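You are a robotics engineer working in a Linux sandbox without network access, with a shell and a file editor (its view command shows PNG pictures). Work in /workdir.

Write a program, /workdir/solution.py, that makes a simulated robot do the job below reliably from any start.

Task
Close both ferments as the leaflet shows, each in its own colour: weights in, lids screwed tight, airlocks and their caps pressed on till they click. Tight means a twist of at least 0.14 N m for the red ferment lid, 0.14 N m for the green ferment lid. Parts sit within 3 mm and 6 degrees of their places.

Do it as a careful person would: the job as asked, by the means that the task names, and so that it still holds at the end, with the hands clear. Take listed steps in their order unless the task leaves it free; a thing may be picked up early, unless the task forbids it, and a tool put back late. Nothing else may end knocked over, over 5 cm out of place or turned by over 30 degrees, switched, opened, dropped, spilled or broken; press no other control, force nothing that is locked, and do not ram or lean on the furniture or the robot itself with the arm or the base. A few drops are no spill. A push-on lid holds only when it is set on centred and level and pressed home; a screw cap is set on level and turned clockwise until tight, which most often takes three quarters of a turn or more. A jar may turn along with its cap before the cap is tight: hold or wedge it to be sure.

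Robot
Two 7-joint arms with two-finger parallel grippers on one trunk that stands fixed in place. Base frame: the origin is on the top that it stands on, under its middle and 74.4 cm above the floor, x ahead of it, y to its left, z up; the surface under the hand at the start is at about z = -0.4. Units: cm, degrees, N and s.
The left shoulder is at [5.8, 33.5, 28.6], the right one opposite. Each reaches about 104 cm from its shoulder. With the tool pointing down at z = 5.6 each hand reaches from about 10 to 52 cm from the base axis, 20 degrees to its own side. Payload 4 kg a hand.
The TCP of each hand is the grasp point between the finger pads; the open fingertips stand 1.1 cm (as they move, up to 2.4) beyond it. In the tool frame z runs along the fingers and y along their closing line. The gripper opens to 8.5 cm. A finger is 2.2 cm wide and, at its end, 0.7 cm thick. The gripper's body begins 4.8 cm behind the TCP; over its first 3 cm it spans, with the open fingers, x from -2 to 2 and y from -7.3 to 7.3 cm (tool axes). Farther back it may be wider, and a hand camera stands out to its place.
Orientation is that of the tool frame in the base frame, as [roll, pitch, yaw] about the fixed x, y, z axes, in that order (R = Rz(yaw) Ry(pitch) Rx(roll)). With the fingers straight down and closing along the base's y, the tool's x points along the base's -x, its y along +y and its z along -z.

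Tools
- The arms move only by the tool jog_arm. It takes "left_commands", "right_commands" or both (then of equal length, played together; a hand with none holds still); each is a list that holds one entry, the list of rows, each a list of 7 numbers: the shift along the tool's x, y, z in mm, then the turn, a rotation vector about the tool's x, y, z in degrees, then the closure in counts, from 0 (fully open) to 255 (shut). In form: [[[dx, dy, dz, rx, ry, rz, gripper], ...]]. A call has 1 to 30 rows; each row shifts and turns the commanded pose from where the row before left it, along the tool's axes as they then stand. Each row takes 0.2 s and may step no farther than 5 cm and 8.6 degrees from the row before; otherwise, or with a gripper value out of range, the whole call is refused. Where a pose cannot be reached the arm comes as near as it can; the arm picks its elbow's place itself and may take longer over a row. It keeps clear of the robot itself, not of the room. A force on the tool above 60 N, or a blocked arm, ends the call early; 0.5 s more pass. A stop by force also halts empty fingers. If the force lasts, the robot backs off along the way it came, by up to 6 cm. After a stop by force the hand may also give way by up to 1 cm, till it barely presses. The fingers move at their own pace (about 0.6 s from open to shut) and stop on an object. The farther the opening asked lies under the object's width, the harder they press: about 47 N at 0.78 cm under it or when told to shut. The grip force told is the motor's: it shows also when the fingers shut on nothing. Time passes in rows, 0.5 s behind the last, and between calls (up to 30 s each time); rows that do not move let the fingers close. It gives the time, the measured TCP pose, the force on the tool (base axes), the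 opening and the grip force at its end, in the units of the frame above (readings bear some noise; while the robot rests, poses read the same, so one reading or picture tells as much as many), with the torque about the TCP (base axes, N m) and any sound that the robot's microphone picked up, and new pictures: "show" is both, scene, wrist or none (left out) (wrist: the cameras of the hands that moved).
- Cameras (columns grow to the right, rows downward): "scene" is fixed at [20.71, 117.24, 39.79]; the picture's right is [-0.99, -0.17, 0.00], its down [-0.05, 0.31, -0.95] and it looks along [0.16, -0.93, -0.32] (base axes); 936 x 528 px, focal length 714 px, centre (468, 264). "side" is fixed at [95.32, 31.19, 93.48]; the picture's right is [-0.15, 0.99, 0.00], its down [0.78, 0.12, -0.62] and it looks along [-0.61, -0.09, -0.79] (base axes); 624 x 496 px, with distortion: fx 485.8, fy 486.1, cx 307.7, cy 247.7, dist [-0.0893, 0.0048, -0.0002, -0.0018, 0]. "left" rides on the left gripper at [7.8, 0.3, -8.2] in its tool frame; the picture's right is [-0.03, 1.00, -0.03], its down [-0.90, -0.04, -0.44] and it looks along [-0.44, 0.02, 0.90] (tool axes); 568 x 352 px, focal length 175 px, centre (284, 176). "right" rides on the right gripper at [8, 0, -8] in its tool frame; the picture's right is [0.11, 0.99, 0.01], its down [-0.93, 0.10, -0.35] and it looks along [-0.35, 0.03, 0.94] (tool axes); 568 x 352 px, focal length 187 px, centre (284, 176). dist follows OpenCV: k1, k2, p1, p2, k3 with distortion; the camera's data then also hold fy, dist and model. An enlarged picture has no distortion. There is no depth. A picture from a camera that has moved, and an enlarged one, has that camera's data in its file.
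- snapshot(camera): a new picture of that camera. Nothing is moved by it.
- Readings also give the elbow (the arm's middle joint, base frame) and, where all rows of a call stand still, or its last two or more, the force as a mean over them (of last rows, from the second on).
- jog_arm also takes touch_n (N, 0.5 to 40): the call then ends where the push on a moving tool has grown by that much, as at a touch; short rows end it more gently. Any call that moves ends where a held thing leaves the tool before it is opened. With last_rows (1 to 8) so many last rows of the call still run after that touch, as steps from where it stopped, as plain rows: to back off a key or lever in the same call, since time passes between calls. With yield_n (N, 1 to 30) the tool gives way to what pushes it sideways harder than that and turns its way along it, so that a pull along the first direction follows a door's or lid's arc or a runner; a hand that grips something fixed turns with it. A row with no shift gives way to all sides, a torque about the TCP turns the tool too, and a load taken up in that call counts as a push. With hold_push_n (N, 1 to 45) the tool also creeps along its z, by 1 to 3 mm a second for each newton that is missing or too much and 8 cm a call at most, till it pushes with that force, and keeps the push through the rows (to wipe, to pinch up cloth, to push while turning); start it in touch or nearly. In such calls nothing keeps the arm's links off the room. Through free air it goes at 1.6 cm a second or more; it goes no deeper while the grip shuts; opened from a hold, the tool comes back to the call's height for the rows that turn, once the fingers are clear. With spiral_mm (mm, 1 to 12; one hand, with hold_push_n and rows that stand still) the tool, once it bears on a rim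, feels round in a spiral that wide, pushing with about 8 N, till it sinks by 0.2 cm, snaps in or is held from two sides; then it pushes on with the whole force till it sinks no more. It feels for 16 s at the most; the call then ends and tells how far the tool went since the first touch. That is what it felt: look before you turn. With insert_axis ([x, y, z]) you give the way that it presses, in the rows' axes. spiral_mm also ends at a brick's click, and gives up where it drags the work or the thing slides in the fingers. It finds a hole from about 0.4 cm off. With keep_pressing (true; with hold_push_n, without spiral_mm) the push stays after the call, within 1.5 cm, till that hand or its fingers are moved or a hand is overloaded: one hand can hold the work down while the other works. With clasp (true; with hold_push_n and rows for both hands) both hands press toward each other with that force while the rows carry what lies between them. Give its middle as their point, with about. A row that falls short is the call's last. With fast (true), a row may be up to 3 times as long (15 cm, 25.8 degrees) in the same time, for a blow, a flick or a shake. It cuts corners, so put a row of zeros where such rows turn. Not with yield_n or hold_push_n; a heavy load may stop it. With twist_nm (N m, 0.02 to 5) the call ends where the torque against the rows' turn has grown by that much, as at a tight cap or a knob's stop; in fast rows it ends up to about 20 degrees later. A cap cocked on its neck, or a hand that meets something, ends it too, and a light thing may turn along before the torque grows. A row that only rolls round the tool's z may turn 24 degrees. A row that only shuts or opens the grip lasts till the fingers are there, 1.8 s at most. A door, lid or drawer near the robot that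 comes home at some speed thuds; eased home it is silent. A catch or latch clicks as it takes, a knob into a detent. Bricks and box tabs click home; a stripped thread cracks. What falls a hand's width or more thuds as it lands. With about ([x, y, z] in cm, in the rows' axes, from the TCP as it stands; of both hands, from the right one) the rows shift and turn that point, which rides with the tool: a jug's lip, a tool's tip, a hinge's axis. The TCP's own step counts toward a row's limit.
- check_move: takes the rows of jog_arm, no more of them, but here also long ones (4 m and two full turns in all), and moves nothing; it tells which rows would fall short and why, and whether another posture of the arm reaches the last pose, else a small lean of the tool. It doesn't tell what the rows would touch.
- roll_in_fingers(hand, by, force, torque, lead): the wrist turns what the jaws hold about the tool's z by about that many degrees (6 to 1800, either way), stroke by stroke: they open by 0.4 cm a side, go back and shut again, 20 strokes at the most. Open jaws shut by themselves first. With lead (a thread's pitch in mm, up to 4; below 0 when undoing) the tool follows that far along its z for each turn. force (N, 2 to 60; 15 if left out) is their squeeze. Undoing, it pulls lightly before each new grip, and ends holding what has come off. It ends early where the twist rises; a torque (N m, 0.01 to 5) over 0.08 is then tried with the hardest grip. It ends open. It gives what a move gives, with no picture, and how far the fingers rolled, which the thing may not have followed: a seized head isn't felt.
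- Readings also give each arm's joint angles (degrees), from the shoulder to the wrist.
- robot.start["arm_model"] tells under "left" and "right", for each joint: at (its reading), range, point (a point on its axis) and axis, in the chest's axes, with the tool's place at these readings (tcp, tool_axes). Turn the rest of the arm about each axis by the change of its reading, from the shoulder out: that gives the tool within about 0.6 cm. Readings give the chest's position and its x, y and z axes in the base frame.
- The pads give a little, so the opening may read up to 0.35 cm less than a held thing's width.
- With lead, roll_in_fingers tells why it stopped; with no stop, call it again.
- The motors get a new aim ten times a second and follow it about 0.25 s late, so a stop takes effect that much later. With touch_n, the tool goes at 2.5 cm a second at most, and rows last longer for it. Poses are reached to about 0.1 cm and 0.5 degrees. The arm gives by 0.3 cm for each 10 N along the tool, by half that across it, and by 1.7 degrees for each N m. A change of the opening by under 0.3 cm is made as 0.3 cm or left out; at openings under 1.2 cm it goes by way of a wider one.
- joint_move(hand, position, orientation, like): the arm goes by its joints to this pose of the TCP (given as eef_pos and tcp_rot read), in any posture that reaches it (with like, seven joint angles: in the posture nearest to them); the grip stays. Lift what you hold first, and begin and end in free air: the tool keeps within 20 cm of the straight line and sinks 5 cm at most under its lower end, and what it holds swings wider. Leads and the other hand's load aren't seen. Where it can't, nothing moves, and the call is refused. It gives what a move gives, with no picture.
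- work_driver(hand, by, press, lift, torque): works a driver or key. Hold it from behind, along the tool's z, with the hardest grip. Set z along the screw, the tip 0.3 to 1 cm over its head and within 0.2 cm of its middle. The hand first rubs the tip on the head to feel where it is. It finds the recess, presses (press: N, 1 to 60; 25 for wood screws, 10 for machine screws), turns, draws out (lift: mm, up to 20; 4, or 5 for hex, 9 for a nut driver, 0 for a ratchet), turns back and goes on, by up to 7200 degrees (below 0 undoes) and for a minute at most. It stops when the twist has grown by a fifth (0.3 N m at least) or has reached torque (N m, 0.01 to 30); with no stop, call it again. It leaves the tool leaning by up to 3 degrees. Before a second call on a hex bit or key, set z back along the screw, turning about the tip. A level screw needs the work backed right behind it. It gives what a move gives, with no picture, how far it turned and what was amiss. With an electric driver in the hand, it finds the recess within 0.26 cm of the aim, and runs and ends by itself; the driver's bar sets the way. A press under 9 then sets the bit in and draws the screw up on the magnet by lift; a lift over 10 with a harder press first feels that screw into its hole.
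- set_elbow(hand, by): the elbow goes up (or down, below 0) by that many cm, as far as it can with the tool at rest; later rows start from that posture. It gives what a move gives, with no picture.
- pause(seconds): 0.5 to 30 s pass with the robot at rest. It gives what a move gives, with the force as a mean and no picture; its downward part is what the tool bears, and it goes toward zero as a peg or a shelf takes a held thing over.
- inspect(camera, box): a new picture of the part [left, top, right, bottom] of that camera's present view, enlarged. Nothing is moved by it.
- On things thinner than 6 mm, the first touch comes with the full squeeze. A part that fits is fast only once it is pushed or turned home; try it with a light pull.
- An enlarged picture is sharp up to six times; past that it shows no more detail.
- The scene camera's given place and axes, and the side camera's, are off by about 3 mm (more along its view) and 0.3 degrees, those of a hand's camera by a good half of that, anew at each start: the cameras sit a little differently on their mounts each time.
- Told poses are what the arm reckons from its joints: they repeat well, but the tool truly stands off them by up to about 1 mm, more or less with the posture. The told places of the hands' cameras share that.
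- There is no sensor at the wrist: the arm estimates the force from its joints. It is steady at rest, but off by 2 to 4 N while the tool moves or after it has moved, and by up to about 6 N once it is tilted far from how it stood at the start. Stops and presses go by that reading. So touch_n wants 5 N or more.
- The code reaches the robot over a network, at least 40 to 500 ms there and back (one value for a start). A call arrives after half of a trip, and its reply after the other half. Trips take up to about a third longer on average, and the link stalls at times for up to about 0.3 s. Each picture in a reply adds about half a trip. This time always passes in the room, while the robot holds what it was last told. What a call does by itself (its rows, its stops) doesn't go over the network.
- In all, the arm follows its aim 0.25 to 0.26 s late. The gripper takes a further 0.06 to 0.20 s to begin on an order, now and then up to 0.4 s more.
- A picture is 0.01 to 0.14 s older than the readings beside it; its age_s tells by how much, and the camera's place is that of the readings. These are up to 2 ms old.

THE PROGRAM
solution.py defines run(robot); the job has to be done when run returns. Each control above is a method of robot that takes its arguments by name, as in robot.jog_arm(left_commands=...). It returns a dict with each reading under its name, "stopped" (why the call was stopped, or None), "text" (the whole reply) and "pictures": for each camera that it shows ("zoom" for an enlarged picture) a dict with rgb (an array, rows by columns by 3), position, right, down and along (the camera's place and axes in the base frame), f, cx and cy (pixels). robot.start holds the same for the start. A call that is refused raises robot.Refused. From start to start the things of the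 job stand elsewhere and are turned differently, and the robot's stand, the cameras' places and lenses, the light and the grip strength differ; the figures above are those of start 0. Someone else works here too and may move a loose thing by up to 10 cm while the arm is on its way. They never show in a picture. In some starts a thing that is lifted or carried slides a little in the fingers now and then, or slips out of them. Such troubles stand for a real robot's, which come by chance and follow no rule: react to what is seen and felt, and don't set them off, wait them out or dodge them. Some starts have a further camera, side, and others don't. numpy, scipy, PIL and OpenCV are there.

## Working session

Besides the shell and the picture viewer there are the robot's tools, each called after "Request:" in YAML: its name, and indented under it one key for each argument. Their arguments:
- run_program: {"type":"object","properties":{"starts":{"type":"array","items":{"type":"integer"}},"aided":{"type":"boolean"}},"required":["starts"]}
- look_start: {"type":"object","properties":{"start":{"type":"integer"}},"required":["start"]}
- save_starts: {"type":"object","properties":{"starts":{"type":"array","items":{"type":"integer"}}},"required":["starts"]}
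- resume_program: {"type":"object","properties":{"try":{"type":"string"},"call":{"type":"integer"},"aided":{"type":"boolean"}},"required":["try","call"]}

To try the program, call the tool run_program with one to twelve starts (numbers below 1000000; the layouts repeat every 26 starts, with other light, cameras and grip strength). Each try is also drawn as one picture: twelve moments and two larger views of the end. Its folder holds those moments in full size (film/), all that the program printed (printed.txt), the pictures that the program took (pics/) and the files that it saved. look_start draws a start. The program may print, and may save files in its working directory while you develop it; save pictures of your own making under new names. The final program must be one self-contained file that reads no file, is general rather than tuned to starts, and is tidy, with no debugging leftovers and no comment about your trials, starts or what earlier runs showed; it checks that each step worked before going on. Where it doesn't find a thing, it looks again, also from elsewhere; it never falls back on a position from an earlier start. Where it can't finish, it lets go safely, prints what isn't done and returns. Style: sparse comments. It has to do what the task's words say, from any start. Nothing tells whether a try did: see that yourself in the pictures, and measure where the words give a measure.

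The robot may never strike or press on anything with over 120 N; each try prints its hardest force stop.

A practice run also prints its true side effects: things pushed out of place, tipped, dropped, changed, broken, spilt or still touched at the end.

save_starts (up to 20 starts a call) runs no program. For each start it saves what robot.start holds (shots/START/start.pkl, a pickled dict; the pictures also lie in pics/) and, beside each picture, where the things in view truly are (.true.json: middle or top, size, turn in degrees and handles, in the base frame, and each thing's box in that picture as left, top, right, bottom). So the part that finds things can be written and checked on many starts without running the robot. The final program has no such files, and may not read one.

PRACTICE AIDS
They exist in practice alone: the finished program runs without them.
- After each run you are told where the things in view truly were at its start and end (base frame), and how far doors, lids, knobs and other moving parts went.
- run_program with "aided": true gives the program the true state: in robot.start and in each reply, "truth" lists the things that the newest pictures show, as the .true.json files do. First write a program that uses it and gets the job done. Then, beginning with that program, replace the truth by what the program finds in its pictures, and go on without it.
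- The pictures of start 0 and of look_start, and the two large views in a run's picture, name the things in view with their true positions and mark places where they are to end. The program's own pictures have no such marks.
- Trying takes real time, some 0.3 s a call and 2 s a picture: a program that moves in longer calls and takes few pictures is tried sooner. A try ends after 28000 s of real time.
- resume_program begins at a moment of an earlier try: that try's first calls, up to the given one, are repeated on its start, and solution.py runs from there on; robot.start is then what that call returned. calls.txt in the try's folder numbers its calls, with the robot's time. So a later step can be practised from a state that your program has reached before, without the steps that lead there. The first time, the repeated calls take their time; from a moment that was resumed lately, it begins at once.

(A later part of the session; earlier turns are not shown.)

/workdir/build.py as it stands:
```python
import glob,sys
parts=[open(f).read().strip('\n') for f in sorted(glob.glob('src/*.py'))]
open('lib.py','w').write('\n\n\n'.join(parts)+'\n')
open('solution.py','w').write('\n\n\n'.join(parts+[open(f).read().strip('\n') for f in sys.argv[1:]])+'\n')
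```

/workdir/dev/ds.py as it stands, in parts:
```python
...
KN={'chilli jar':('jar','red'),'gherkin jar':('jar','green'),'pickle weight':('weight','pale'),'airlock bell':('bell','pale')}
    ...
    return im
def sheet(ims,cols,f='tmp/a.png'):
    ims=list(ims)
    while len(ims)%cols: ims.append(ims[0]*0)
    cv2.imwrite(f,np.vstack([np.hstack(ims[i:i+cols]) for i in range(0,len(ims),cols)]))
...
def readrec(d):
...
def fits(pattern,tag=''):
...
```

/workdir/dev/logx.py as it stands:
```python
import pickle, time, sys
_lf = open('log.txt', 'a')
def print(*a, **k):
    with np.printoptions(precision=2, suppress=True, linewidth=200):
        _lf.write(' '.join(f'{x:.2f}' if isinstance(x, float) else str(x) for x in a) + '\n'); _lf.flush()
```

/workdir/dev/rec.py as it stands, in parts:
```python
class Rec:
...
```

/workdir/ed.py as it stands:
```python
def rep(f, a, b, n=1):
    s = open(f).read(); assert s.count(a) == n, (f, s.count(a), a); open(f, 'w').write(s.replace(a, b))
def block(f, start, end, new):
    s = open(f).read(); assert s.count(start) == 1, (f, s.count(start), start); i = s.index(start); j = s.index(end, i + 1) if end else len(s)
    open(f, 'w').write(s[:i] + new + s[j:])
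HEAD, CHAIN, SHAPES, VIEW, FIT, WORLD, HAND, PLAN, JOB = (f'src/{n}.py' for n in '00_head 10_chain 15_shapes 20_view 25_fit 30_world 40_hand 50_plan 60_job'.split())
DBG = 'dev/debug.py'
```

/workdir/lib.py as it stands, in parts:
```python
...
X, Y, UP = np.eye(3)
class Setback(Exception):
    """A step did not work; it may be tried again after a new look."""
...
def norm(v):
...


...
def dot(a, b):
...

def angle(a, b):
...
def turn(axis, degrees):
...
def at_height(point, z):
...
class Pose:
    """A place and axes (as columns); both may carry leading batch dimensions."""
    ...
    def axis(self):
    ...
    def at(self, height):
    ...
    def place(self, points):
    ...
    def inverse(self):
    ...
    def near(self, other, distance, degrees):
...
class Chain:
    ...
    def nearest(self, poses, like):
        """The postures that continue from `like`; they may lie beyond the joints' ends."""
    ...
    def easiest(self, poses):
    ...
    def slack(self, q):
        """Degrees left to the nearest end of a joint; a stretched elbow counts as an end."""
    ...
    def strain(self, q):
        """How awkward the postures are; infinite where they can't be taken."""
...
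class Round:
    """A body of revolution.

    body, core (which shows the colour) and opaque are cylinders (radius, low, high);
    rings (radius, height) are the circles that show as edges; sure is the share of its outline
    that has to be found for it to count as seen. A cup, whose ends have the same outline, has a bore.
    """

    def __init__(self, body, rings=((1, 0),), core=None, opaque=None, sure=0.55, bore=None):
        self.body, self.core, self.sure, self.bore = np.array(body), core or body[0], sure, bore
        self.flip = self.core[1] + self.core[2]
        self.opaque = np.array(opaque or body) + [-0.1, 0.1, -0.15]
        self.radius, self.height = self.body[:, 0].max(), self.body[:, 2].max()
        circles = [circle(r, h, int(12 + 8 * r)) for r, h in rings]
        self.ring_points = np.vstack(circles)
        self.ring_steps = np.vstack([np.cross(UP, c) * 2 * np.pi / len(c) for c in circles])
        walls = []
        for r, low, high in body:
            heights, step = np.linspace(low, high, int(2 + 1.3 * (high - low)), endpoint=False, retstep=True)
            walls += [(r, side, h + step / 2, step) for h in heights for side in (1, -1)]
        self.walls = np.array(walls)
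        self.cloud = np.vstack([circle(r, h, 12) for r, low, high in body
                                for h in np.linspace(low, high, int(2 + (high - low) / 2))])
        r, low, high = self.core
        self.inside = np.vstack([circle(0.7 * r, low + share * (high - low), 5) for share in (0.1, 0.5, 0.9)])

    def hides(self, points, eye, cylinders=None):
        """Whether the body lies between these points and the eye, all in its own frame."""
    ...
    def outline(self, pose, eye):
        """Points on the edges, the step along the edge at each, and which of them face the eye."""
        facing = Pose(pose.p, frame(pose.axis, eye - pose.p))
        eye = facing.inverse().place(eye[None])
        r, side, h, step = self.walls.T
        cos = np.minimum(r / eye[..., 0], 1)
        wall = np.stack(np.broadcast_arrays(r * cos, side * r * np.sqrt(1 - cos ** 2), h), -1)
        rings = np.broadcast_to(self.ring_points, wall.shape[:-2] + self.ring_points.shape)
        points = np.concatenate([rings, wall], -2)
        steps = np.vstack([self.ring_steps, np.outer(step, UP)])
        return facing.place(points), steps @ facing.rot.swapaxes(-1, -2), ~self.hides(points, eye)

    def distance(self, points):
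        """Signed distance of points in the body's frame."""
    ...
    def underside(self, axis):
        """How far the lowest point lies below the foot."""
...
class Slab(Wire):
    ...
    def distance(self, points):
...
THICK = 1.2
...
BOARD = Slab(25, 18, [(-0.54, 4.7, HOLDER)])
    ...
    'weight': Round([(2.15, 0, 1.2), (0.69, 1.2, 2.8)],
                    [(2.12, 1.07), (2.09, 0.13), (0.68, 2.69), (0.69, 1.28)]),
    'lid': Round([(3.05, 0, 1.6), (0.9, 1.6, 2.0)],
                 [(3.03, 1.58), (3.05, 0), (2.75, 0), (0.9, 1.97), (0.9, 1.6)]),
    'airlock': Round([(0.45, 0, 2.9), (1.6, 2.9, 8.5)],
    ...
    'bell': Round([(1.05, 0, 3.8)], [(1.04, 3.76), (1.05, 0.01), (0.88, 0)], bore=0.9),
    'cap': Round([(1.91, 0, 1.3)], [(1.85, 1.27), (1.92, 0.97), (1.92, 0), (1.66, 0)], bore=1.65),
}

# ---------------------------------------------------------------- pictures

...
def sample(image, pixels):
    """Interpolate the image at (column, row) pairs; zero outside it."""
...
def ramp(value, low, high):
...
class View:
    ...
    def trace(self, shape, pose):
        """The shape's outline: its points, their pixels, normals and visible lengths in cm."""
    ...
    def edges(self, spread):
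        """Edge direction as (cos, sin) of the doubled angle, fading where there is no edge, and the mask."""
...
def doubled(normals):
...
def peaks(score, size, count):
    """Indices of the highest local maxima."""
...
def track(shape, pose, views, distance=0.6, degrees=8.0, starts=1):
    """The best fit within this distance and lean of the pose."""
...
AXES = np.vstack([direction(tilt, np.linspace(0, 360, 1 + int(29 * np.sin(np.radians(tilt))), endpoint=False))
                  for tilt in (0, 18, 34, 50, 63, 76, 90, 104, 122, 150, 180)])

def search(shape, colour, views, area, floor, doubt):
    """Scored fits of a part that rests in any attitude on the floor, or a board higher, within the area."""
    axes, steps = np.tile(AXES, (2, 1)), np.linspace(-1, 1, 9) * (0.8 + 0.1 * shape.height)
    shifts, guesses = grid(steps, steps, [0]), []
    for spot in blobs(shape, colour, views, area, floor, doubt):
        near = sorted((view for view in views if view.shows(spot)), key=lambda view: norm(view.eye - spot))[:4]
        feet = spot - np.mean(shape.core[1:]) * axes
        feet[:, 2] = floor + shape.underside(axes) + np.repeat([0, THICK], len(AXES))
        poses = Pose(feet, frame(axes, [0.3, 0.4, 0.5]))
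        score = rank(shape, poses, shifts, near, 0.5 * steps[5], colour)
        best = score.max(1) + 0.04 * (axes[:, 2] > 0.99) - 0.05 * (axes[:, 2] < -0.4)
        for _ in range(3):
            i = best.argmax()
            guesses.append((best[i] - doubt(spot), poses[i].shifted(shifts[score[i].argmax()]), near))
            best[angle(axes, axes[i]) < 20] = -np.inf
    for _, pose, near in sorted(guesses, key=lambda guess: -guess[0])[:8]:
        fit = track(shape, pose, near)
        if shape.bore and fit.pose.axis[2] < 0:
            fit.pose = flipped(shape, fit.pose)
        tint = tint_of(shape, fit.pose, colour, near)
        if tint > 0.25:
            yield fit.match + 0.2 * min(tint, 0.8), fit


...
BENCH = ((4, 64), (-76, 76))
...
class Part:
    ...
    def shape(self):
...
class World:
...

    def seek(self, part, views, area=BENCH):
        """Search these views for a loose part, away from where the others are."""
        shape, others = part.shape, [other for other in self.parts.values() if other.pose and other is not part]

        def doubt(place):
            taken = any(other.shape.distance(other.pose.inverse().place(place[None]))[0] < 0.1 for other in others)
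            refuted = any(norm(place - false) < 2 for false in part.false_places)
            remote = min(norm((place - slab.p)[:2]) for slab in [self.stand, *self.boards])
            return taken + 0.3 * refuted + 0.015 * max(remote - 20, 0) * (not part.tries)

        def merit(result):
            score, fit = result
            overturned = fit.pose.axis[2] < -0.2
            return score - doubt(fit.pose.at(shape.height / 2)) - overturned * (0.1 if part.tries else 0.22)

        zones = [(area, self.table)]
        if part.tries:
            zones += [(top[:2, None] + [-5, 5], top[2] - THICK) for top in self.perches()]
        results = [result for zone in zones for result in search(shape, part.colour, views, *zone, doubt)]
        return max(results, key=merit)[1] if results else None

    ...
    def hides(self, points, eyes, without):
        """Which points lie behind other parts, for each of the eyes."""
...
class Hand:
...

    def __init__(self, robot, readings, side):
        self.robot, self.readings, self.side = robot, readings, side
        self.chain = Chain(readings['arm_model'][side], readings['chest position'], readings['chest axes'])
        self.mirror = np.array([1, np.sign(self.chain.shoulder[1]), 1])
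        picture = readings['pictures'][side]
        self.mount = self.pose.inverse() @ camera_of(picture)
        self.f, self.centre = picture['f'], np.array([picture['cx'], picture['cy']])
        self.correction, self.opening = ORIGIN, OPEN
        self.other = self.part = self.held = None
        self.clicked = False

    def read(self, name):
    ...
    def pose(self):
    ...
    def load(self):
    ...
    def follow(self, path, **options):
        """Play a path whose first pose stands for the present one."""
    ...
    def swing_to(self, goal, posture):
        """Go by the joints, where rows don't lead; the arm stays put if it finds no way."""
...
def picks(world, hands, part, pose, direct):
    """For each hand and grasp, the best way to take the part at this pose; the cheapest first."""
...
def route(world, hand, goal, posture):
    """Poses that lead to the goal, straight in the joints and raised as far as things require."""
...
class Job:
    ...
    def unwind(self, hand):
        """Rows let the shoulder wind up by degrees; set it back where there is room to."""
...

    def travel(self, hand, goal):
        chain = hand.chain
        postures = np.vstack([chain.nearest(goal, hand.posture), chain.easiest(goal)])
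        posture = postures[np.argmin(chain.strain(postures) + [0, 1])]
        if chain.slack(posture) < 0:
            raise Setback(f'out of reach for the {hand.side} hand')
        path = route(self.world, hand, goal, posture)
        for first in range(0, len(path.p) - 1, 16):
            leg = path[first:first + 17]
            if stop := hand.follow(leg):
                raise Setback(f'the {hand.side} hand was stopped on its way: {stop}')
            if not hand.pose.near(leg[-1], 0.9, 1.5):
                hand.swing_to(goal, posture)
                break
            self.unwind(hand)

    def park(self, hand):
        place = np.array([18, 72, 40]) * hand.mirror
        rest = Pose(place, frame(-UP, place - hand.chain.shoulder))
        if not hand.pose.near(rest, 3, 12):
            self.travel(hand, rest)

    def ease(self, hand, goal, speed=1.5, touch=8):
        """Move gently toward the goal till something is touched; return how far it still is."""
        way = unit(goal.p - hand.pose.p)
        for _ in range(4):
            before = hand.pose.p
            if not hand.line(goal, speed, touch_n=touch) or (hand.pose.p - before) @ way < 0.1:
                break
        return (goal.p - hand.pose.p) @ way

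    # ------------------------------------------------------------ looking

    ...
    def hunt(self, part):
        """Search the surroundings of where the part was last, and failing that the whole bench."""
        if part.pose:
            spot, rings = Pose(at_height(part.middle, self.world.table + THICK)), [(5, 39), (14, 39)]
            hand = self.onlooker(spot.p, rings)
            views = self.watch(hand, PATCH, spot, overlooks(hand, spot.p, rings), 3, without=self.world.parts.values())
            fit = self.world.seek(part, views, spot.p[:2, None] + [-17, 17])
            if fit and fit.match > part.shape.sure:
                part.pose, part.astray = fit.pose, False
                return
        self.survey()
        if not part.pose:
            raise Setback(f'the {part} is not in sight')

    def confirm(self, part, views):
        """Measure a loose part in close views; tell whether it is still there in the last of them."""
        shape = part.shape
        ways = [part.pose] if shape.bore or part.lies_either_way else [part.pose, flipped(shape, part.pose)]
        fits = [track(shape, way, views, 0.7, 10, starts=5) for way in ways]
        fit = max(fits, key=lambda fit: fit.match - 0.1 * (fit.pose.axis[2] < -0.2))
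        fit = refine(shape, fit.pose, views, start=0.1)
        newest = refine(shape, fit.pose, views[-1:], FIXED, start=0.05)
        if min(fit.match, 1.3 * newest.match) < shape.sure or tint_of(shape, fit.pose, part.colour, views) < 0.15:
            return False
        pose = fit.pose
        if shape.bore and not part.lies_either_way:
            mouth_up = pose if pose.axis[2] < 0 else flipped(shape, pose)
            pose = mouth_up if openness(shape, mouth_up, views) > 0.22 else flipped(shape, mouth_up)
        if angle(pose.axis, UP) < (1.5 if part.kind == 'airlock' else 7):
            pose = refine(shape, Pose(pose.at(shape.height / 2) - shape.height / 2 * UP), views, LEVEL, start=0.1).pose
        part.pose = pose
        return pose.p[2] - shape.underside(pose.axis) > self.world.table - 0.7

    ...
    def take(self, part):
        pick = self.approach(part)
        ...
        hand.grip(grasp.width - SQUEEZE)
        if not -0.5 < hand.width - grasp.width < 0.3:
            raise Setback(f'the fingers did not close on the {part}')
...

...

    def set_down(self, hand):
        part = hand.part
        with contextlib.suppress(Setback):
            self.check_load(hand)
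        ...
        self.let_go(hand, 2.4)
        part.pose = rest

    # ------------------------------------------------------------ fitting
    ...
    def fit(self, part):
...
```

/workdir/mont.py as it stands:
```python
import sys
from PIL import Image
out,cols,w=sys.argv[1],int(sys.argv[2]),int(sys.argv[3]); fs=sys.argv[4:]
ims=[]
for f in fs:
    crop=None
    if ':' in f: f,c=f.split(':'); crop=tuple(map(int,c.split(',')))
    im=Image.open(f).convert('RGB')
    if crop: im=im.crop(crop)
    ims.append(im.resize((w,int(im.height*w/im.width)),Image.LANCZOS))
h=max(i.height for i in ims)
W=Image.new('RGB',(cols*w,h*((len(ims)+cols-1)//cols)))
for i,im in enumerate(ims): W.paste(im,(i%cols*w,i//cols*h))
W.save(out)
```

```bash
cd /workdir && cat > tmp/e.py <<'E'
from ed import *
rep(SHAPES,'''    rings (radius, height) are the circles that show as edges; sure is the share of its outline
    that has to be found for it to count as seen. A cup, whose ends have the same outline, has a bore.
    """

    def __init__(self, body, rings=((1, 0),), core=None, opaque=None, sure=0.55, bore=None):
        self.body, self.core, self.sure, self.bore = np.array(body), core or body[0], sure, bore
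''','''    rings (radius, height) are the circles that show as edges, inner ones only through the bore in its foot;
    sure is the share of its outline that has to be found for it to count as seen.
    """

    def __init__(self, body, rings=((1, 0),), core=None, opaque=None, sure=0.55, bore=0, inner=()):
        self.body, self.core, self.sure, self.bore = np.array(body), core or body[0], sure, bore
        self.ends_alike = len(body) == 1
''')
rep(SHAPES,"for r, h in rings]\n","for r, h in (*inner, *rings)]\n        self.inner_count = sum(map(len, circles[:len(inner)]))\n")
rep(SHAPES,'''        return facing.place(points), steps @ facing.rot.swapaxes(-1, -2), ~self.hides(points, eye)
''','''        shown, inner = ~self.hides(points, eye), points[..., :self.inner_count, :]
        crossing = inner + (eye - inner) * inner[..., 2:] / (inner[..., 2:] - np.minimum(eye[..., 2:], 0))
        shown[..., :self.inner_count] = norm(crossing) < self.bore
        return facing.place(points), steps @ facing.rot.swapaxes(-1, -2), shown
''')
rep(SHAPES,"(0.68, 2.69), (0.69, 1.28)]),","(0.68, 2.69), (0.69, 1.28)],\n                    opaque=[(2.15, 0.1, 1.2), (0.69, 1.2, 2.8)]),")
rep(SHAPES,"(0.9, 1.97), (0.9, 1.6)]),","(0.9, 1.97), (0.9, 1.6)],\n                 bore=2.72, inner=[(2.75, 1.3), (0.9, 1.1)]),")
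rep(SHAPES,"bore=1.65),","bore=1.65,\n                 inner=[(1.66, 1.1)]),")
rep(FIT,"if shape.bore and fit","if shape.ends_alike and fit")
rep(JOB,"if shape.bore","if shape.ends_alike",3)
E
./e; cat > tmp/t.py <<'E'
from dev.ds import *
def prof(S,f,views,rs,hs):
    out=np.zeros((len(hs),len(rs)))
    for i,h in enumerate(hs):
        for j,r in enumerate(rs):
            R=Round([tuple(b) for b in S.body],[(1,0)],bore=S.bore,inner=[(r,h)]); n=R.inner_count; a=b=0
            for v in views:
                P,px,nm,l=(x[:n] for x in v.trace(R,f)); e=sample(v.edges(1),px); a+=(dot(e[:,:2],doubled(nm))*l).sum(); b+=l.sum()
            out[i,j]=a/(b+.1)
    return out
for kind,ns,rs,hs in(('lid',[1061,1070],np.arange(.3,2.85,.03),np.arange(.6,1.62,.04)),('cap',[928,937,925],np.arange(1.3,1.8,.02),np.arange(.3,1.3,.04))):
  for r in fits('019_start19'):
    if r['n'] in ns and r['shape']==kind:
        S=SHAPES[kind]; o=prof(S,r['pose'],r['views'],rs,hs); print(kind,r['n'],[(round(rs[j],2).item(),round(hs[i],2).item(),round(o[i,j],2).item()) for i,j in peaks(o,5,4)])
E
./py tmp/t.py
```

```text
unused: [] long: [] lines 1806
lid 1061 [(0.93, 1.2, 0.88), (2.76, 1.4, 0.52), (0.33, 1.44, 0.48), (0.48, 1.16, 0.45)]
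lid 1070 [(2.34, 0.6, 0.51), (2.61, 0.64, 0.47), (2.43, 0.6, 0.44), (2.76, 0.64, 0.3)]
cap 925 [(1.66, 1.1, 0.61), (1.74, 1.26, 0.6), (1.78, 0.3, 0.6), (1.66, 0.7, 0.6)]
cap 928 [(1.78, 0.34, 0.83), (1.7, 0.3, 0.78), (1.66, 1.02, 0.65), (1.46, 0.9, 0.54)]
cap 937 [(1.78, 0.98, 0.83), (1.6, 0.9, 0.8), (1.5, 0.86, 0.8), (1.4, 1.18, 0.78)]
```

```bash
cd /workdir && cat > tmp/e.py <<'E'
from ed import *
rep(SHAPES,"inner=[(2.75, 1.3), (0.9, 1.1)]","inner=[(2.75, 1.4), (0.92, 1.2)]")
rep(WORLD,'''    def seek(''','''    def sinking(self, shape, pose):
        """How deep a part at this pose would be in the table or a board."""
        under = at_height(pose.at(shape.height / 2), self.table + THICK / 2)
        on_board = any(BOARD.distance(board.inverse().place(under[None]))[0] < -0.5 for board in self.boards)
        return self.table + on_board * THICK * (abs(pose.axis[2]) > 0.95) + shape.underside(pose.axis) - pose.p[2]

    def seek(''')
block(WORLD,"            overturned = fit","        zones =",'''            unlikely = (fit.pose.axis[2] < -0.2 and not part.tries) + ramp(self.sinking(shape, fit.pose), 0.4, 1.2)
            return score - doubt(fit.pose.at(shape.height / 2)) - 0.2 * unlikely

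''')
rep(WORLD,"refuted = any(","refuted = sum(")
rep(WORLD,"0.3 * refuted","0.12 * refuted")
E
./e; cat > dev/t_seek.py <<'E'
import sys; sys.path.insert(0,'dev')
from ds import *
import lib,glob,gzip
cv2.setNumThreads(1)
def rich(o):
    if isinstance(o,(list,tuple)): return type(o)(map(rich,o))
    if isinstance(o,np.ndarray) and o.dtype==np.float16: return np.float32(o)
    if isinstance(o,dict):
        d={k:rich(v) for k,v in o.items()}
        if '__cls' not in d: return d
        r=object.__new__(getattr(lib,d.pop('__cls'))); vars(r).update(d); return r
    return o
def world_of(r):
    fs=sorted(glob.glob(f"runs/{r['run']}/state_*.pkl"),key=lambda f:abs(int(f.split('_')[-1][:-4])-r['n']))
    if fs: return rich(pickle.load(gzip.open(fs[0]))['world'])
    return pickle.load(open(f"data/world{r['run'].split('start')[1]}.pkl",'rb'))
def truth_of(r,p,pose):
    nm=[k for k,v in KN.items() if v==(p.kind,p.colour)][0]
    return min(r['truth'][nm],key=lambda t:norm(pose.at(p.shape.height/2)-t['centre']))
if __name__=='__main__':
  for r in fits(sys.argv[1],'seek-'+(sys.argv[2] if len(sys.argv)>2 else '')):
    w=world_of(r); p=w.parts[r['part'].split()[0],r['shape']]; p.tries=1; p.false_places=[]; c=r['prior'].at(p.shape.height/2); t0=time.time()
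    f=w.seek(p,r['views'],c[:2,None]+[-17,17]); t=truth_of(r,p,r['prior'])
    print(r['run'],r['n'],r['shape'],f and (f.pose.at(p.shape.height/2)-t['centre'],round(angle(f.pose.axis,UP)),round(float(f.match),2)),t['tilt'],f'{time.time()-t0:.0f}s',flush=True)
E
./py dev/t_seek.py '019_start[38]' > tmp/o1 & sleep 3; ./py dev/t_seek.py 019_start19 > tmp/o2; wait; cat tmp/o1 tmp/o2
```

```text
unused: [] long: [] lines 1812
019_start3 113 jar (array([ 0.02,  0.05, -0.11]), 90, 0.54) 90 2s
019_start3 170 jar (array([ 0.04, -0.18, -0.98]), 86, 0.55) 83 4s
019_start3 244 weight (array([ 0.01, -0.11, -0.43]), 3, 0.71) 0 2s
019_start3 302 weight (array([ 0.15, -0.07, -0.44]), 1, 0.82) 0 2s
019_start3 325 weight (array([ 0.14, -0.15, -0.62]), 149, 0.66) 133 2s
019_start3 371 weight (array([ 0.06, -0.09, -0.13]), 5, 0.71) 0 2s
019_start3 617 lid (array([ 0.1 , -0.07, -0.1 ]), 1, 0.86) 0 1s
019_start3 711 airlock (array([ 0.07, -0.1 , -0.3 ]), 89, 0.63) 90 2s
019_start3 778 bell (array([ 0.11,  0.02, -0.07]), 87, 0.86) 88 2s
019_start3 845 cap (array([ 12.58, -34.93,  -6.6 ]), 2, 0.75) 0 2s
019_start3 871 cap (array([ 12.52, -35.  ,  -6.65]), 4, 0.74) 0 2s
019_start3 922 cap (array([ 0.09, -0.1 , -0.04]), 4, 0.61) 180 0s
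019_start3 973 cap (array([ 0.07,  0.15, -0.52]), 3, 0.65) 180 1s
019_start8 113 jar (array([ 0.31,  0.14, -0.82]), 83, 0.51) 83 3s
019_start8 190 jar (array([-0.07, -0.03, -0.08]), 0, 0.62) 0 3s
019_start8 246 jar (array([-0.26,  0.06, -0.38]), 100, 0.46) 101 4s
019_start8 266 jar (array([-0.09,  0.12, -0.08]), 101, 0.59) 101 2s
019_start8 334 weight (array([-0.02, -0.13, -0.39]), 1, 0.74) 0 3s
019_start8 394 weight (array([ 0.21,  0.07, -0.4 ]), 127, 0.49) 109 1s
019_start8 562 weight (array([24.19, 42.69, -6.74]), 77, 0.39) 0 1s
019_start8 833 lid (array([-0.1 ,  0.  , -0.01]), 1, 0.88) 0 2s
019_start8 926 airlock (array([-0.18, -0.06, -0.13]), 89, 0.66) 90 1s
019_start8 935 airlock (array([-0.05, -0.16, -0.02]), 89, 0.59) 90 1s
019_start8 944 airlock (array([-0.04, -0.16, -0.05]), 89, 0.59) 90 1s
019_start8 953 airlock (array([-0.04, -0.17, -0.04]), 88, 0.58) 90 1s
019_start8 962 airlock (array([-0.04, -0.14, -0.03]), 89, 0.59) 90 1s
019_start19 128 cap (array([-0.02,  0.17, -0.07]), 90, 0.68) 90 2s
019_start19 167 cap (array([-0.15,  0.22, -0.17]), 5, 0.8) 180 2s
019_start19 174 cap (array([-0.12,  0.21, -0.21]), 5, 0.8) 180 2s
019_start19 181 cap (array([-0.13,  0.2 , -0.16]), 5, 0.81) 180 2s
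019_start19 188 cap (array([-0.13,  0.21, -0.19]), 5, 0.82) 180 2s
019_start19 195 cap (array([-0.13,  0.21, -0.17]), 4, 0.8) 180 2s
019_start19 230 lid (array([-0.07,  0.06,  0.04]), 90, 0.76) 90 1s
019_start19 257 lid (array([-0.07,  0.02,  0.06]), 180, 0.76) 180 1s
019_start19 266 lid (array([-0.1 ,  0.16,  0.15]), 179, 0.68) 180 2s
019_start19 275 lid (array([-0.06,  0.04,  0.06]), 180, 0.76) 180 1s
019_start19 283 lid (array([-0.06,  0.03,  0.06]), 180, 0.75) 180 2s
019_start19 291 lid (array([-0.06,  0.03,  0.06]), 180, 0.76) 180 2s
019_start19 333 weight (array([-0.03,  0.  , -0.14]), 94, 0.51) 92 1s
019_start19 433 weight (array([-0.1 , -0.04, -0.22]), 95, 0.53) 92 1s
019_start19 517 weight (array([ 0.03,  0.01, -0.15]), 94, 0.52) 92 1s
019_start19 602 weight (array([ 0.02,  0.01, -0.19]), 94, 0.54) 92 2s
019_start19 687 weight (array([ 0.02, -0.01, -0.18]), 94, 0.54) 92 1s
019_start19 772 weight (array([ 0.03, -0.01, -0.19]), 94, 0.54) 92 1s
019_start19 881 cap (array([-0.05,  0.02, -0.13]), 88, 0.64) 90 1s
019_start19 911 cap (array([-0.08,  0.11, -0.43]), 3, 0.68) 180 1s
019_start19 1002 lid (array([0.12, 0.01, 0.04]), 90, 0.77) 90 2s
019_start19 1029 lid (array([-0.03,  0.03,  0.17]), 180, 0.74) 180 1s
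019_start19 1042 lid (array([-0.01,  0.03,  0.16]), 180, 0.76) 180 1s
019_start19 1057 lid (array([0.07, 0.04, 0.19]), 180, 0.79) 180 2s
019_start19 1132 bell (array([-0.08,  0.05,  0.16]), 90, 0.83) 89 2s
019_start19 1159 bell (array([-0.03,  0.05,  0.04]), 89, 0.78) 89 2s
```

```bash
cd /workdir && cat > tmp/e.py <<'E'
from ed import *
rep(FIT,"104, 122, 150, 180)","104, 118, 134, 156, 180)")
rep(JOB,"track(shape, way, views, 0.7, 10, starts=5)","track(shape, way, views, 0.7, 22 if shape.height < 3 else 10, starts=6)")
rep(JOB,"if fit and fit.match > part.shape.sure:","if fit and fit.match > 0.85 * part.shape.sure:")
E
./e; cat > dev/t_conf.py <<'E'
import sys; sys.path.insert(0,'dev')
from t_seek import *
rng=np.random.default_rng(0); last=None; j=object.__new__(Job); n=0; t0=time.time()
_o=lib.openness; O=[]
def op(*a): O.append(round(float(_o(*a)),2)); return O[-1]
lib.openness=op
for r in fits(sys.argv[1]):
    if not r['tag'].startswith(('seek','loc')) or len(sys.argv)>2 and r['shape'] not in sys.argv[2:]: continue
    if r['tag'].startswith('seek'): last=r; continue
    j.world=w=world_of(r); p=w.parts[r['part'].split()[0],r['shape']]; S=p.shape
    if last and last['part']==r['part'] and 0<r['n']-last['n']<14 and not (r['shape'] in('jar','cap','bell') and abs(r['pose'].axis[2])<.5): p.pose=last['pose']; how='hunt'
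    else: m=Pose(r['pose'].at(S.height/2),r['pose'].rot); p.pose=m@Pose(rng.uniform(-.35,.35,3),turn(rng.normal(size=3),6))@m.inverse()@r['pose']; how=''
    O.clear(); ok=j.confirm(p,r['views']); t=truth_of(r,p,r['pose']); e=p.middle-t['centre']; a=angle(p.pose.axis,UP); n+=1
    if not ok or norm(e)>.3 or abs(a-t['tilt'])>3 or O: print(r['run'],r['n'],r['shape'],how,ok,e,round(a),t['tilt'],O,flush=True)
print(n,(time.time()-t0)/n)
E
./py dev/t_conf.py '019_start[38]' weight cap lid bell > tmp/o1 & sleep 3; ./py dev/t_conf.py 019_start19 > tmp/o2; wait; cat tmp/o1 tmp/o2; ./py dev/t_seek.py '019_start[38]' weight
```

```text
unused: [] long: [] lines 1812
019_start3 760 bell  True [ 0.05  0.06 -0.04] 0 0 [-0.24]
019_start3 828 cap  True [ 0.12 -0.01  0.08] 0 0 [0.01]
019_start3 849 cap hunt True [ 12.5  -35.23  -5.92] 176 0 [0.43]
019_start3 852 cap hunt True [ 12.38 -35.16  -6.26] 178 0 [0.71]
019_start3 875 cap hunt True [ 12.4  -35.16  -6.31] 176 0 [0.39]
019_start3 879 cap hunt True [ 12.37 -35.15  -6.31] 180 0 [0.65]
019_start3 913 cap  False [-0.64 -1.02  1.  ] 98 180 []
019_start3 932 cap hunt True [ 0.09 -0.06  0.33] 177 180 [0.36]
019_start3 934 cap hunt True [ 0.1  -0.08  0.19] 178 180 [0.35]
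019_start3 964 cap  False [-0.7  -1.66  1.52] 96 180 []
019_start3 977 cap hunt True [ 0.16  0.1  -0.09] 166 180 [0.29]
019_start3 979 cap hunt True [0.07 0.08 0.08] 176 180 [0.41]
019_start3 1024 cap  True [0.07 0.05 0.25] 0 0 [-0.33]
019_start8 551 weight  False [34.6  60.9  -8.28] 51 0 []
32 0.30269642919301987
019_start19 93 cap  True [-0.07  0.03 -0.02] 0 0 [-0.35]
019_start19 95 cap  True [-0.07  0.05 -0.01] 0 0 [-0.31]
019_start19 416 weight  True [-0.1  -0.07 -0.07] 95 92 []
019_start19 848 cap  True [0.1  0.09 0.06] 0 0 [0.01]
019_start19 851 cap  True [ 0.06  0.06 -0.  ] 0 0 [-0.14]
019_start19 921 cap hunt True [-0.08  0.23 -0.14] 0 180 [0.2]
019_start19 925 cap  True [-0.05  0.16  0.17] 179 180 [0.61]
019_start19 928 cap  True [-0.06  0.08 -0.01] 179 180 [0.84]
019_start19 1033 lid hunt False [-0.07  0.15 -1.25] 14 180 []
019_start19 1108 bell  True [-0.04 -0.04 -0.02] 0 0 [-0.24]
23 0.2823950311411982
019_start3 244 weight (array([ 0.01, -0.11, -0.43]), 3, 0.71) 0 2s
019_start3 302 weight (array([ 0.15, -0.07, -0.44]), 1, 0.82) 0 2s
019_start3 325 weight (array([ 0.12, -0.14, -0.61]), 149, 0.66) 133 2s
019_start3 371 weight (array([ 0.06, -0.09, -0.13]), 5, 0.71) 0 2s
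019_start8 334 weight (array([-0.02, -0.13, -0.39]), 1, 0.74) 0 3s
019_start8 394 weight (array([ 0.23,  0.07, -0.45]), 127, 0.49) 109 2s
019_start8 562 weight (array([24.19, 42.69, -6.74]), 77, 0.39) 0 1s
```

```bash
cd /workdir && cat > tmp/t.py <<'E'
import sys; sys.path.insert(0,'dev')
from t_seek import *
def restore(run,n):
    d=rich(pickle.load(gzip.open(f'runs/{run}/state_{n}.pkl'))); first=pickle.load(open(f'runs/{run}/first.pkl','rb'))
    j=Job(type('R',(),dict(start=first))); j.readings.update(d['readings']); j.world=d['world']
    for h,g in zip(j.hands,d['hands']): vars(h).update(vars(g))
    return j
if __name__=='__main__':
  j=restore('019_start8',926); w=j.world; p=w.parts['red','airlock']; print(p.pose.p,p.pose.axis)
  for k in picks(w,j.hands,p,p.pose,False)[:10]: print(k.hand.side,round(k.cost,1),round(angle(k.grasp.held.axis,-UP)),k.tool.axis,k.opening)
  R=readrec('runs/019_start8')
  last=None
  for i,r in enumerate(R):
    for t in r[2].get('truth',[]):
        if t['name']=='enamel tray' and (last is None or norm(np.subtract(t['centre'],last))>.3): last=t['centre']; print(i,last)
  for n in (926,925): 
    if R[n][2].get('pictures'): cv2.imwrite('tmp/a.png',dec(next(iter(R[n][2]['pictures'].values())))['rgb'][...,::-1]); break
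E
./py tmp/t.py; sed -n '/^def restore/,/return j/p' tmp/t.py > tmp/r.txt; sed -i "/^if __name__/{
e cat tmp/r.txt
}" dev/t_seek.py; python3 mont.py tmp/m1.png 2 750 tmp/a.png $(ls runs/019_start8/film/* | sed -n '2p;3p;12p')
```

```text
[10.61 25.07  0.62] [0.19 0.98 0.01]
left 89.1 125 [-0.46  0.68 -0.57] 4.300000000000001
left 89.5 125 [-0.46  0.68 -0.57] 4.300000000000001
left 92.2 105 [-0.62  0.39 -0.68] 4.300000000000001
left 92.5 105 [-0.62  0.39 -0.68] 4.300000000000001
left 95.6 145 [-0.13  0.86 -0.49] 4.300000000000001
left 119.6 90 [-0.85  0.17 -0.5 ] 4.300000000000001
left 119.7 90 [-0.85  0.17 -0.5 ] 4.300000000000001
left 127.3 145 [-0.24  0.89 -0.39] 4.300000000000001
left 128.9 75 [-0.87 -0.09 -0.49] 4.300000000000001
left 129.0 75 [-0.87 -0.09 -0.49] 4.300000000000001
0 [49.5, -6.6, 0.4]
101 [50.3, -6.8, 0.4]
136 [50.6, -6.4, 0.4]
137 [49.7, -6.5, 2.4]
138 [42.5, -8.3, 1.3]
238 [43.1, -7.4, 1.2]
```

View /workdir/tmp/m1.png

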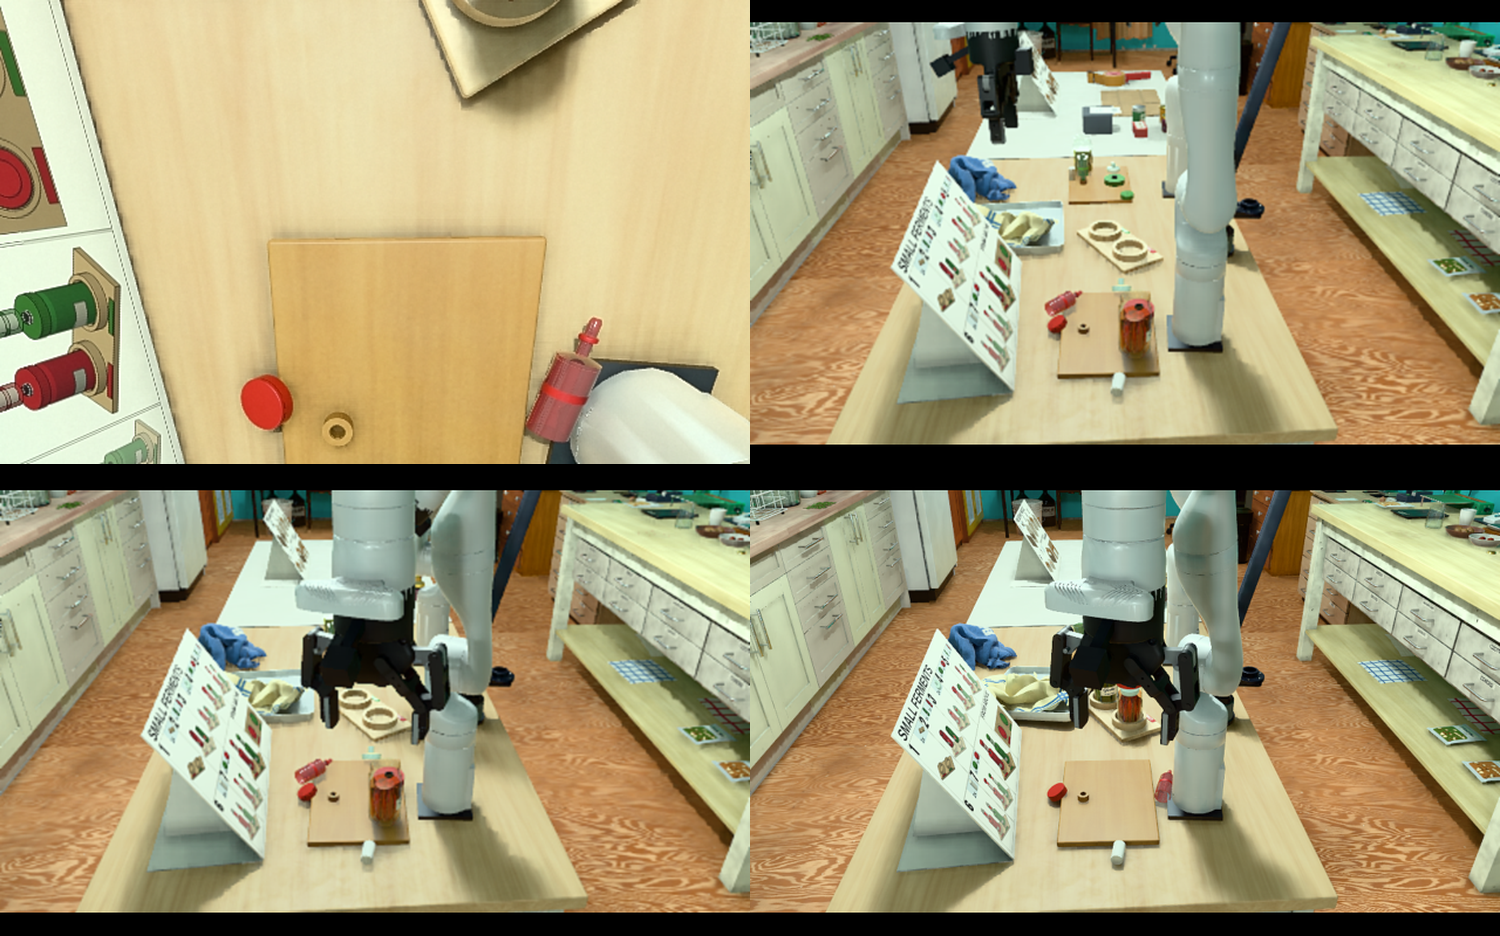

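```bash
cd /workdir && python3 - <<'E'
import glob,re,collections
W=collections.defaultdict(list)
for f in sorted(glob.glob('runs/01[3-9]*/log.txt')):
    L=open(f).read().split('\n'); part=None
    for i,l in enumerate(L):
        m=re.search(r"(?:==|FLIP) \w+ (?:ferment's )?(\w+)",l)
        if m: part=m[1]
        if l.strip().startswith('taken'):
            m=re.search(r' w ([\d.]+)',L[i-1])
            if m: W[part].append(float(m[1]))
for k,v in W.items(): print(k,sorted(v))
E
cat > tmp/t.py <<'E'
from dev.ds import *
import glob
for d in sorted(glob.glob('runs/01[178]*')):
    R=readrec(d); g=None
    for i,r in enumerate(R):
        x=r[2]
        if 'left the tool' in x.get('text',''):
            s='left' if 'left_commands' in r[1] else 'right'; k=i-1
            while R[k][2].get(s+'_gripper_force',50)>5: k-=1
            print(d,i,x[s+'_eef_pos'],'since grip',round(x['clock']-R[k+1][2]['clock'],1),R[k+1][2][s+'_eef_pos'],R[k+1][2][s+'_gripper_width'])
E
./py tmp/t.py
```

```text
jar [5.84, 5.88, 5.88, 5.89, 5.9, 5.9, 5.92, 5.96, 5.96, 5.96, 5.96, 5.96, 5.96, 5.97, 5.97, 5.98, 5.98, 5.98, 5.98, 6.0, 6.0, 6.0, 6.01, 6.01, 6.01, 6.01, 6.26]
weight [1.35, 1.35, 1.35, 1.36, 1.36, 1.36, 1.36, 1.36, 1.36, 1.36, 1.36, 1.36, 1.36, 1.36, 1.36, 1.36, 1.36, 1.36, 1.36, 1.36, 1.36, 1.36, 1.36, 1.36, 1.36, 1.36, 1.36, 1.36, 1.36, 1.36, 1.36, 1.37, 1.39, 1.39, 1.39, 1.39, 1.4, 1.4, 1.4, 1.4, 1.4, 1.4, 1.4, 1.4, 1.41, 1.41, 1.41, 1.41, 4.28]
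lid [5.97, 6.0, 6.01, 6.01, 6.04, 6.04, 6.04, 6.04, 6.05, 6.05, 6.05, 6.05, 6.05, 6.07, 6.07, 6.07, 6.07, 6.08, 6.08, 6.08, 6.08, 6.08, 6.08, 6.08, 6.08, 6.08, 6.09, 6.09, 6.09, 6.09, 6.09, 6.09]
airlock [3.13, 3.13, 3.13, 3.13, 3.14, 3.14, 3.15, 3.15, 3.16, 3.16, 3.16, 3.17, 3.2, 3.2]
bell [2.04, 2.05, 2.05, 2.05, 2.05, 2.07, 2.07, 2.07, 2.07, 2.07, 2.08, 2.08, 2.09, 2.09]
cap [3.74, 3.76, 3.8, 3.8, 3.8, 3.8, 3.8, 3.8, 3.8, 3.8, 3.81, 3.81, 3.82, 3.82, 3.82, 3.83, 3.84, 3.84, 3.84, 3.84, 3.84, 3.84, 3.84, 3.84, 3.85, 3.85]
runs/017_start16 161 [30.78, -7.62, 20.51] since grip 3.8 [20.87, 17.64, 4.84] 1.35
runs/017_start16 257 [22.38, 21.77, 13.23] since grip 3.7 [19.47, 26.05, 2.98] 6.07
runs/017_start17 244 [29.2, -38.39, 20.0] since grip 3.3 [24.77, -46.16, 9.32] 5.96
runs/018_start1 329 [20.47, -8.06, 14.89] since grip 1.4 [20.5, -8.03, 14.85] 3.91
runs/018_start1 332 [20.41, -8.07, 15.91] since grip 2.2 [20.33, -8.21, 14.86] 3.96
runs/018_start1 352 [20.48, -8.16, 14.89] since grip 1.5 [20.64, -8.06, 14.82] 3.96
runs/018_start1 355 [20.52, -8.13, 16.42] since grip 2.2 [20.4, -8.25, 14.84] 3.91
runs/018_start1 418 [27.33, -16.88, 16.73] since grip 5.0 [27.36, -16.83, 14.84] 3.96
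runs/018_start1 442 [27.38, -16.94, 16.19] since grip 2.3 [27.46, -16.71, 14.8] 3.52
runs/018_start1 472 [27.32, -16.74, 14.88] since grip 1.2 [27.33, -16.78, 14.79] 3.96
runs/018_start1 475 [27.34, -16.79, 15.47] since grip 2.7 [27.59, -16.71, 14.73] 4.12
runs/018_start1 492 [28.85, 12.36, 18.14] since grip 4.1 [33.38, 29.52, 2.44] 3.13
runs/018_start16 314 [24.01, -6.52, 14.95] since grip 4.2 [24.26, -6.5, 14.86] 3.96
runs/018_start16 377 [29.63, -16.1, 16.75] since grip 5.2 [29.72, -16.06, 14.85] 3.93
runs/018_start17 313 [19.23, 6.67, 16.35] since grip 6.1 [19.29, 6.63, 15.36] 3.99
```

```bash
cd /workdir && cat > tmp/e.py <<'E'
from ed import *
rep(JOB,"grasp.width < 0.3:","grasp.width < 0.15:")
rep(JOB,"views) > 0.22 else","views) > 0.18 else")
block(JOB,"    def travel(","    def park(",'''    def drive(self, hand, path):
        """Follow a path leg by leg; tell whether the arm kept to it."""
        for first in range(0, len(path.p) - 1, 16):
            leg = path[first:first + 17]
            if stop := hand.follow(leg):
                raise Setback(f'the {hand.side} hand was stopped on its way: {stop}')
            if not hand.pose.near(leg[-1], 0.9, 1.5):
                return False
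            self.unwind(hand)
        return True

    def travel(self, hand, goal):
        chain = hand.chain
        for _ in range(3):
            postures = np.vstack([chain.nearest(goal, hand.posture), chain.easiest(goal)])
            posture = postures[np.argmin(chain.strain(postures) + [0, 1])]
            if chain.slack(posture) < 0:
                break
            if not self.drive(hand, route(self.world, hand, goal, posture)):
                hand.swing_to(goal, posture)
            if hand.pose.near(goal, 1, 2):
                return
        raise Setback(f'out of reach for the {hand.side} hand')

''')
rep(JOB,'''        for _ in range(4):
            pick = self.take(part)
            if pick.rest is None:
                break
            self.set_down(pick.hand)
''','''        for _ in range(4):
            pick = self.take(part)
            if pick.rest is None:
                break
            if not self.set_down(pick.hand):
                self.hunt(part)
''')
rep(JOB,'''    def set_down(self, hand):
''','''    def set_down(self, hand):
        """Set the held part down in a free place; tell whether it stands as it was held."""
''')
rep(JOB,'''        part.pose = rest
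''','''        upright, part.pose = angle(part.pose.axis, UP) < 10, rest
        return upright
''')
rep(WORLD,"(fit.pose.axis[2] < -0.2 and not part.tries)","(fit.pose.axis[2] < -0.2 and area is BENCH and not part.tries)")
E
./e; python3 build.py dev/logx.py dev/rec.py dev/debug.py; df -h . | tail -1; du -sh runs
```

```text
unused: [] long: [908] lines 1823
/dev/vda        252G  4.7G   77G   6% /
2.8G	runs
```

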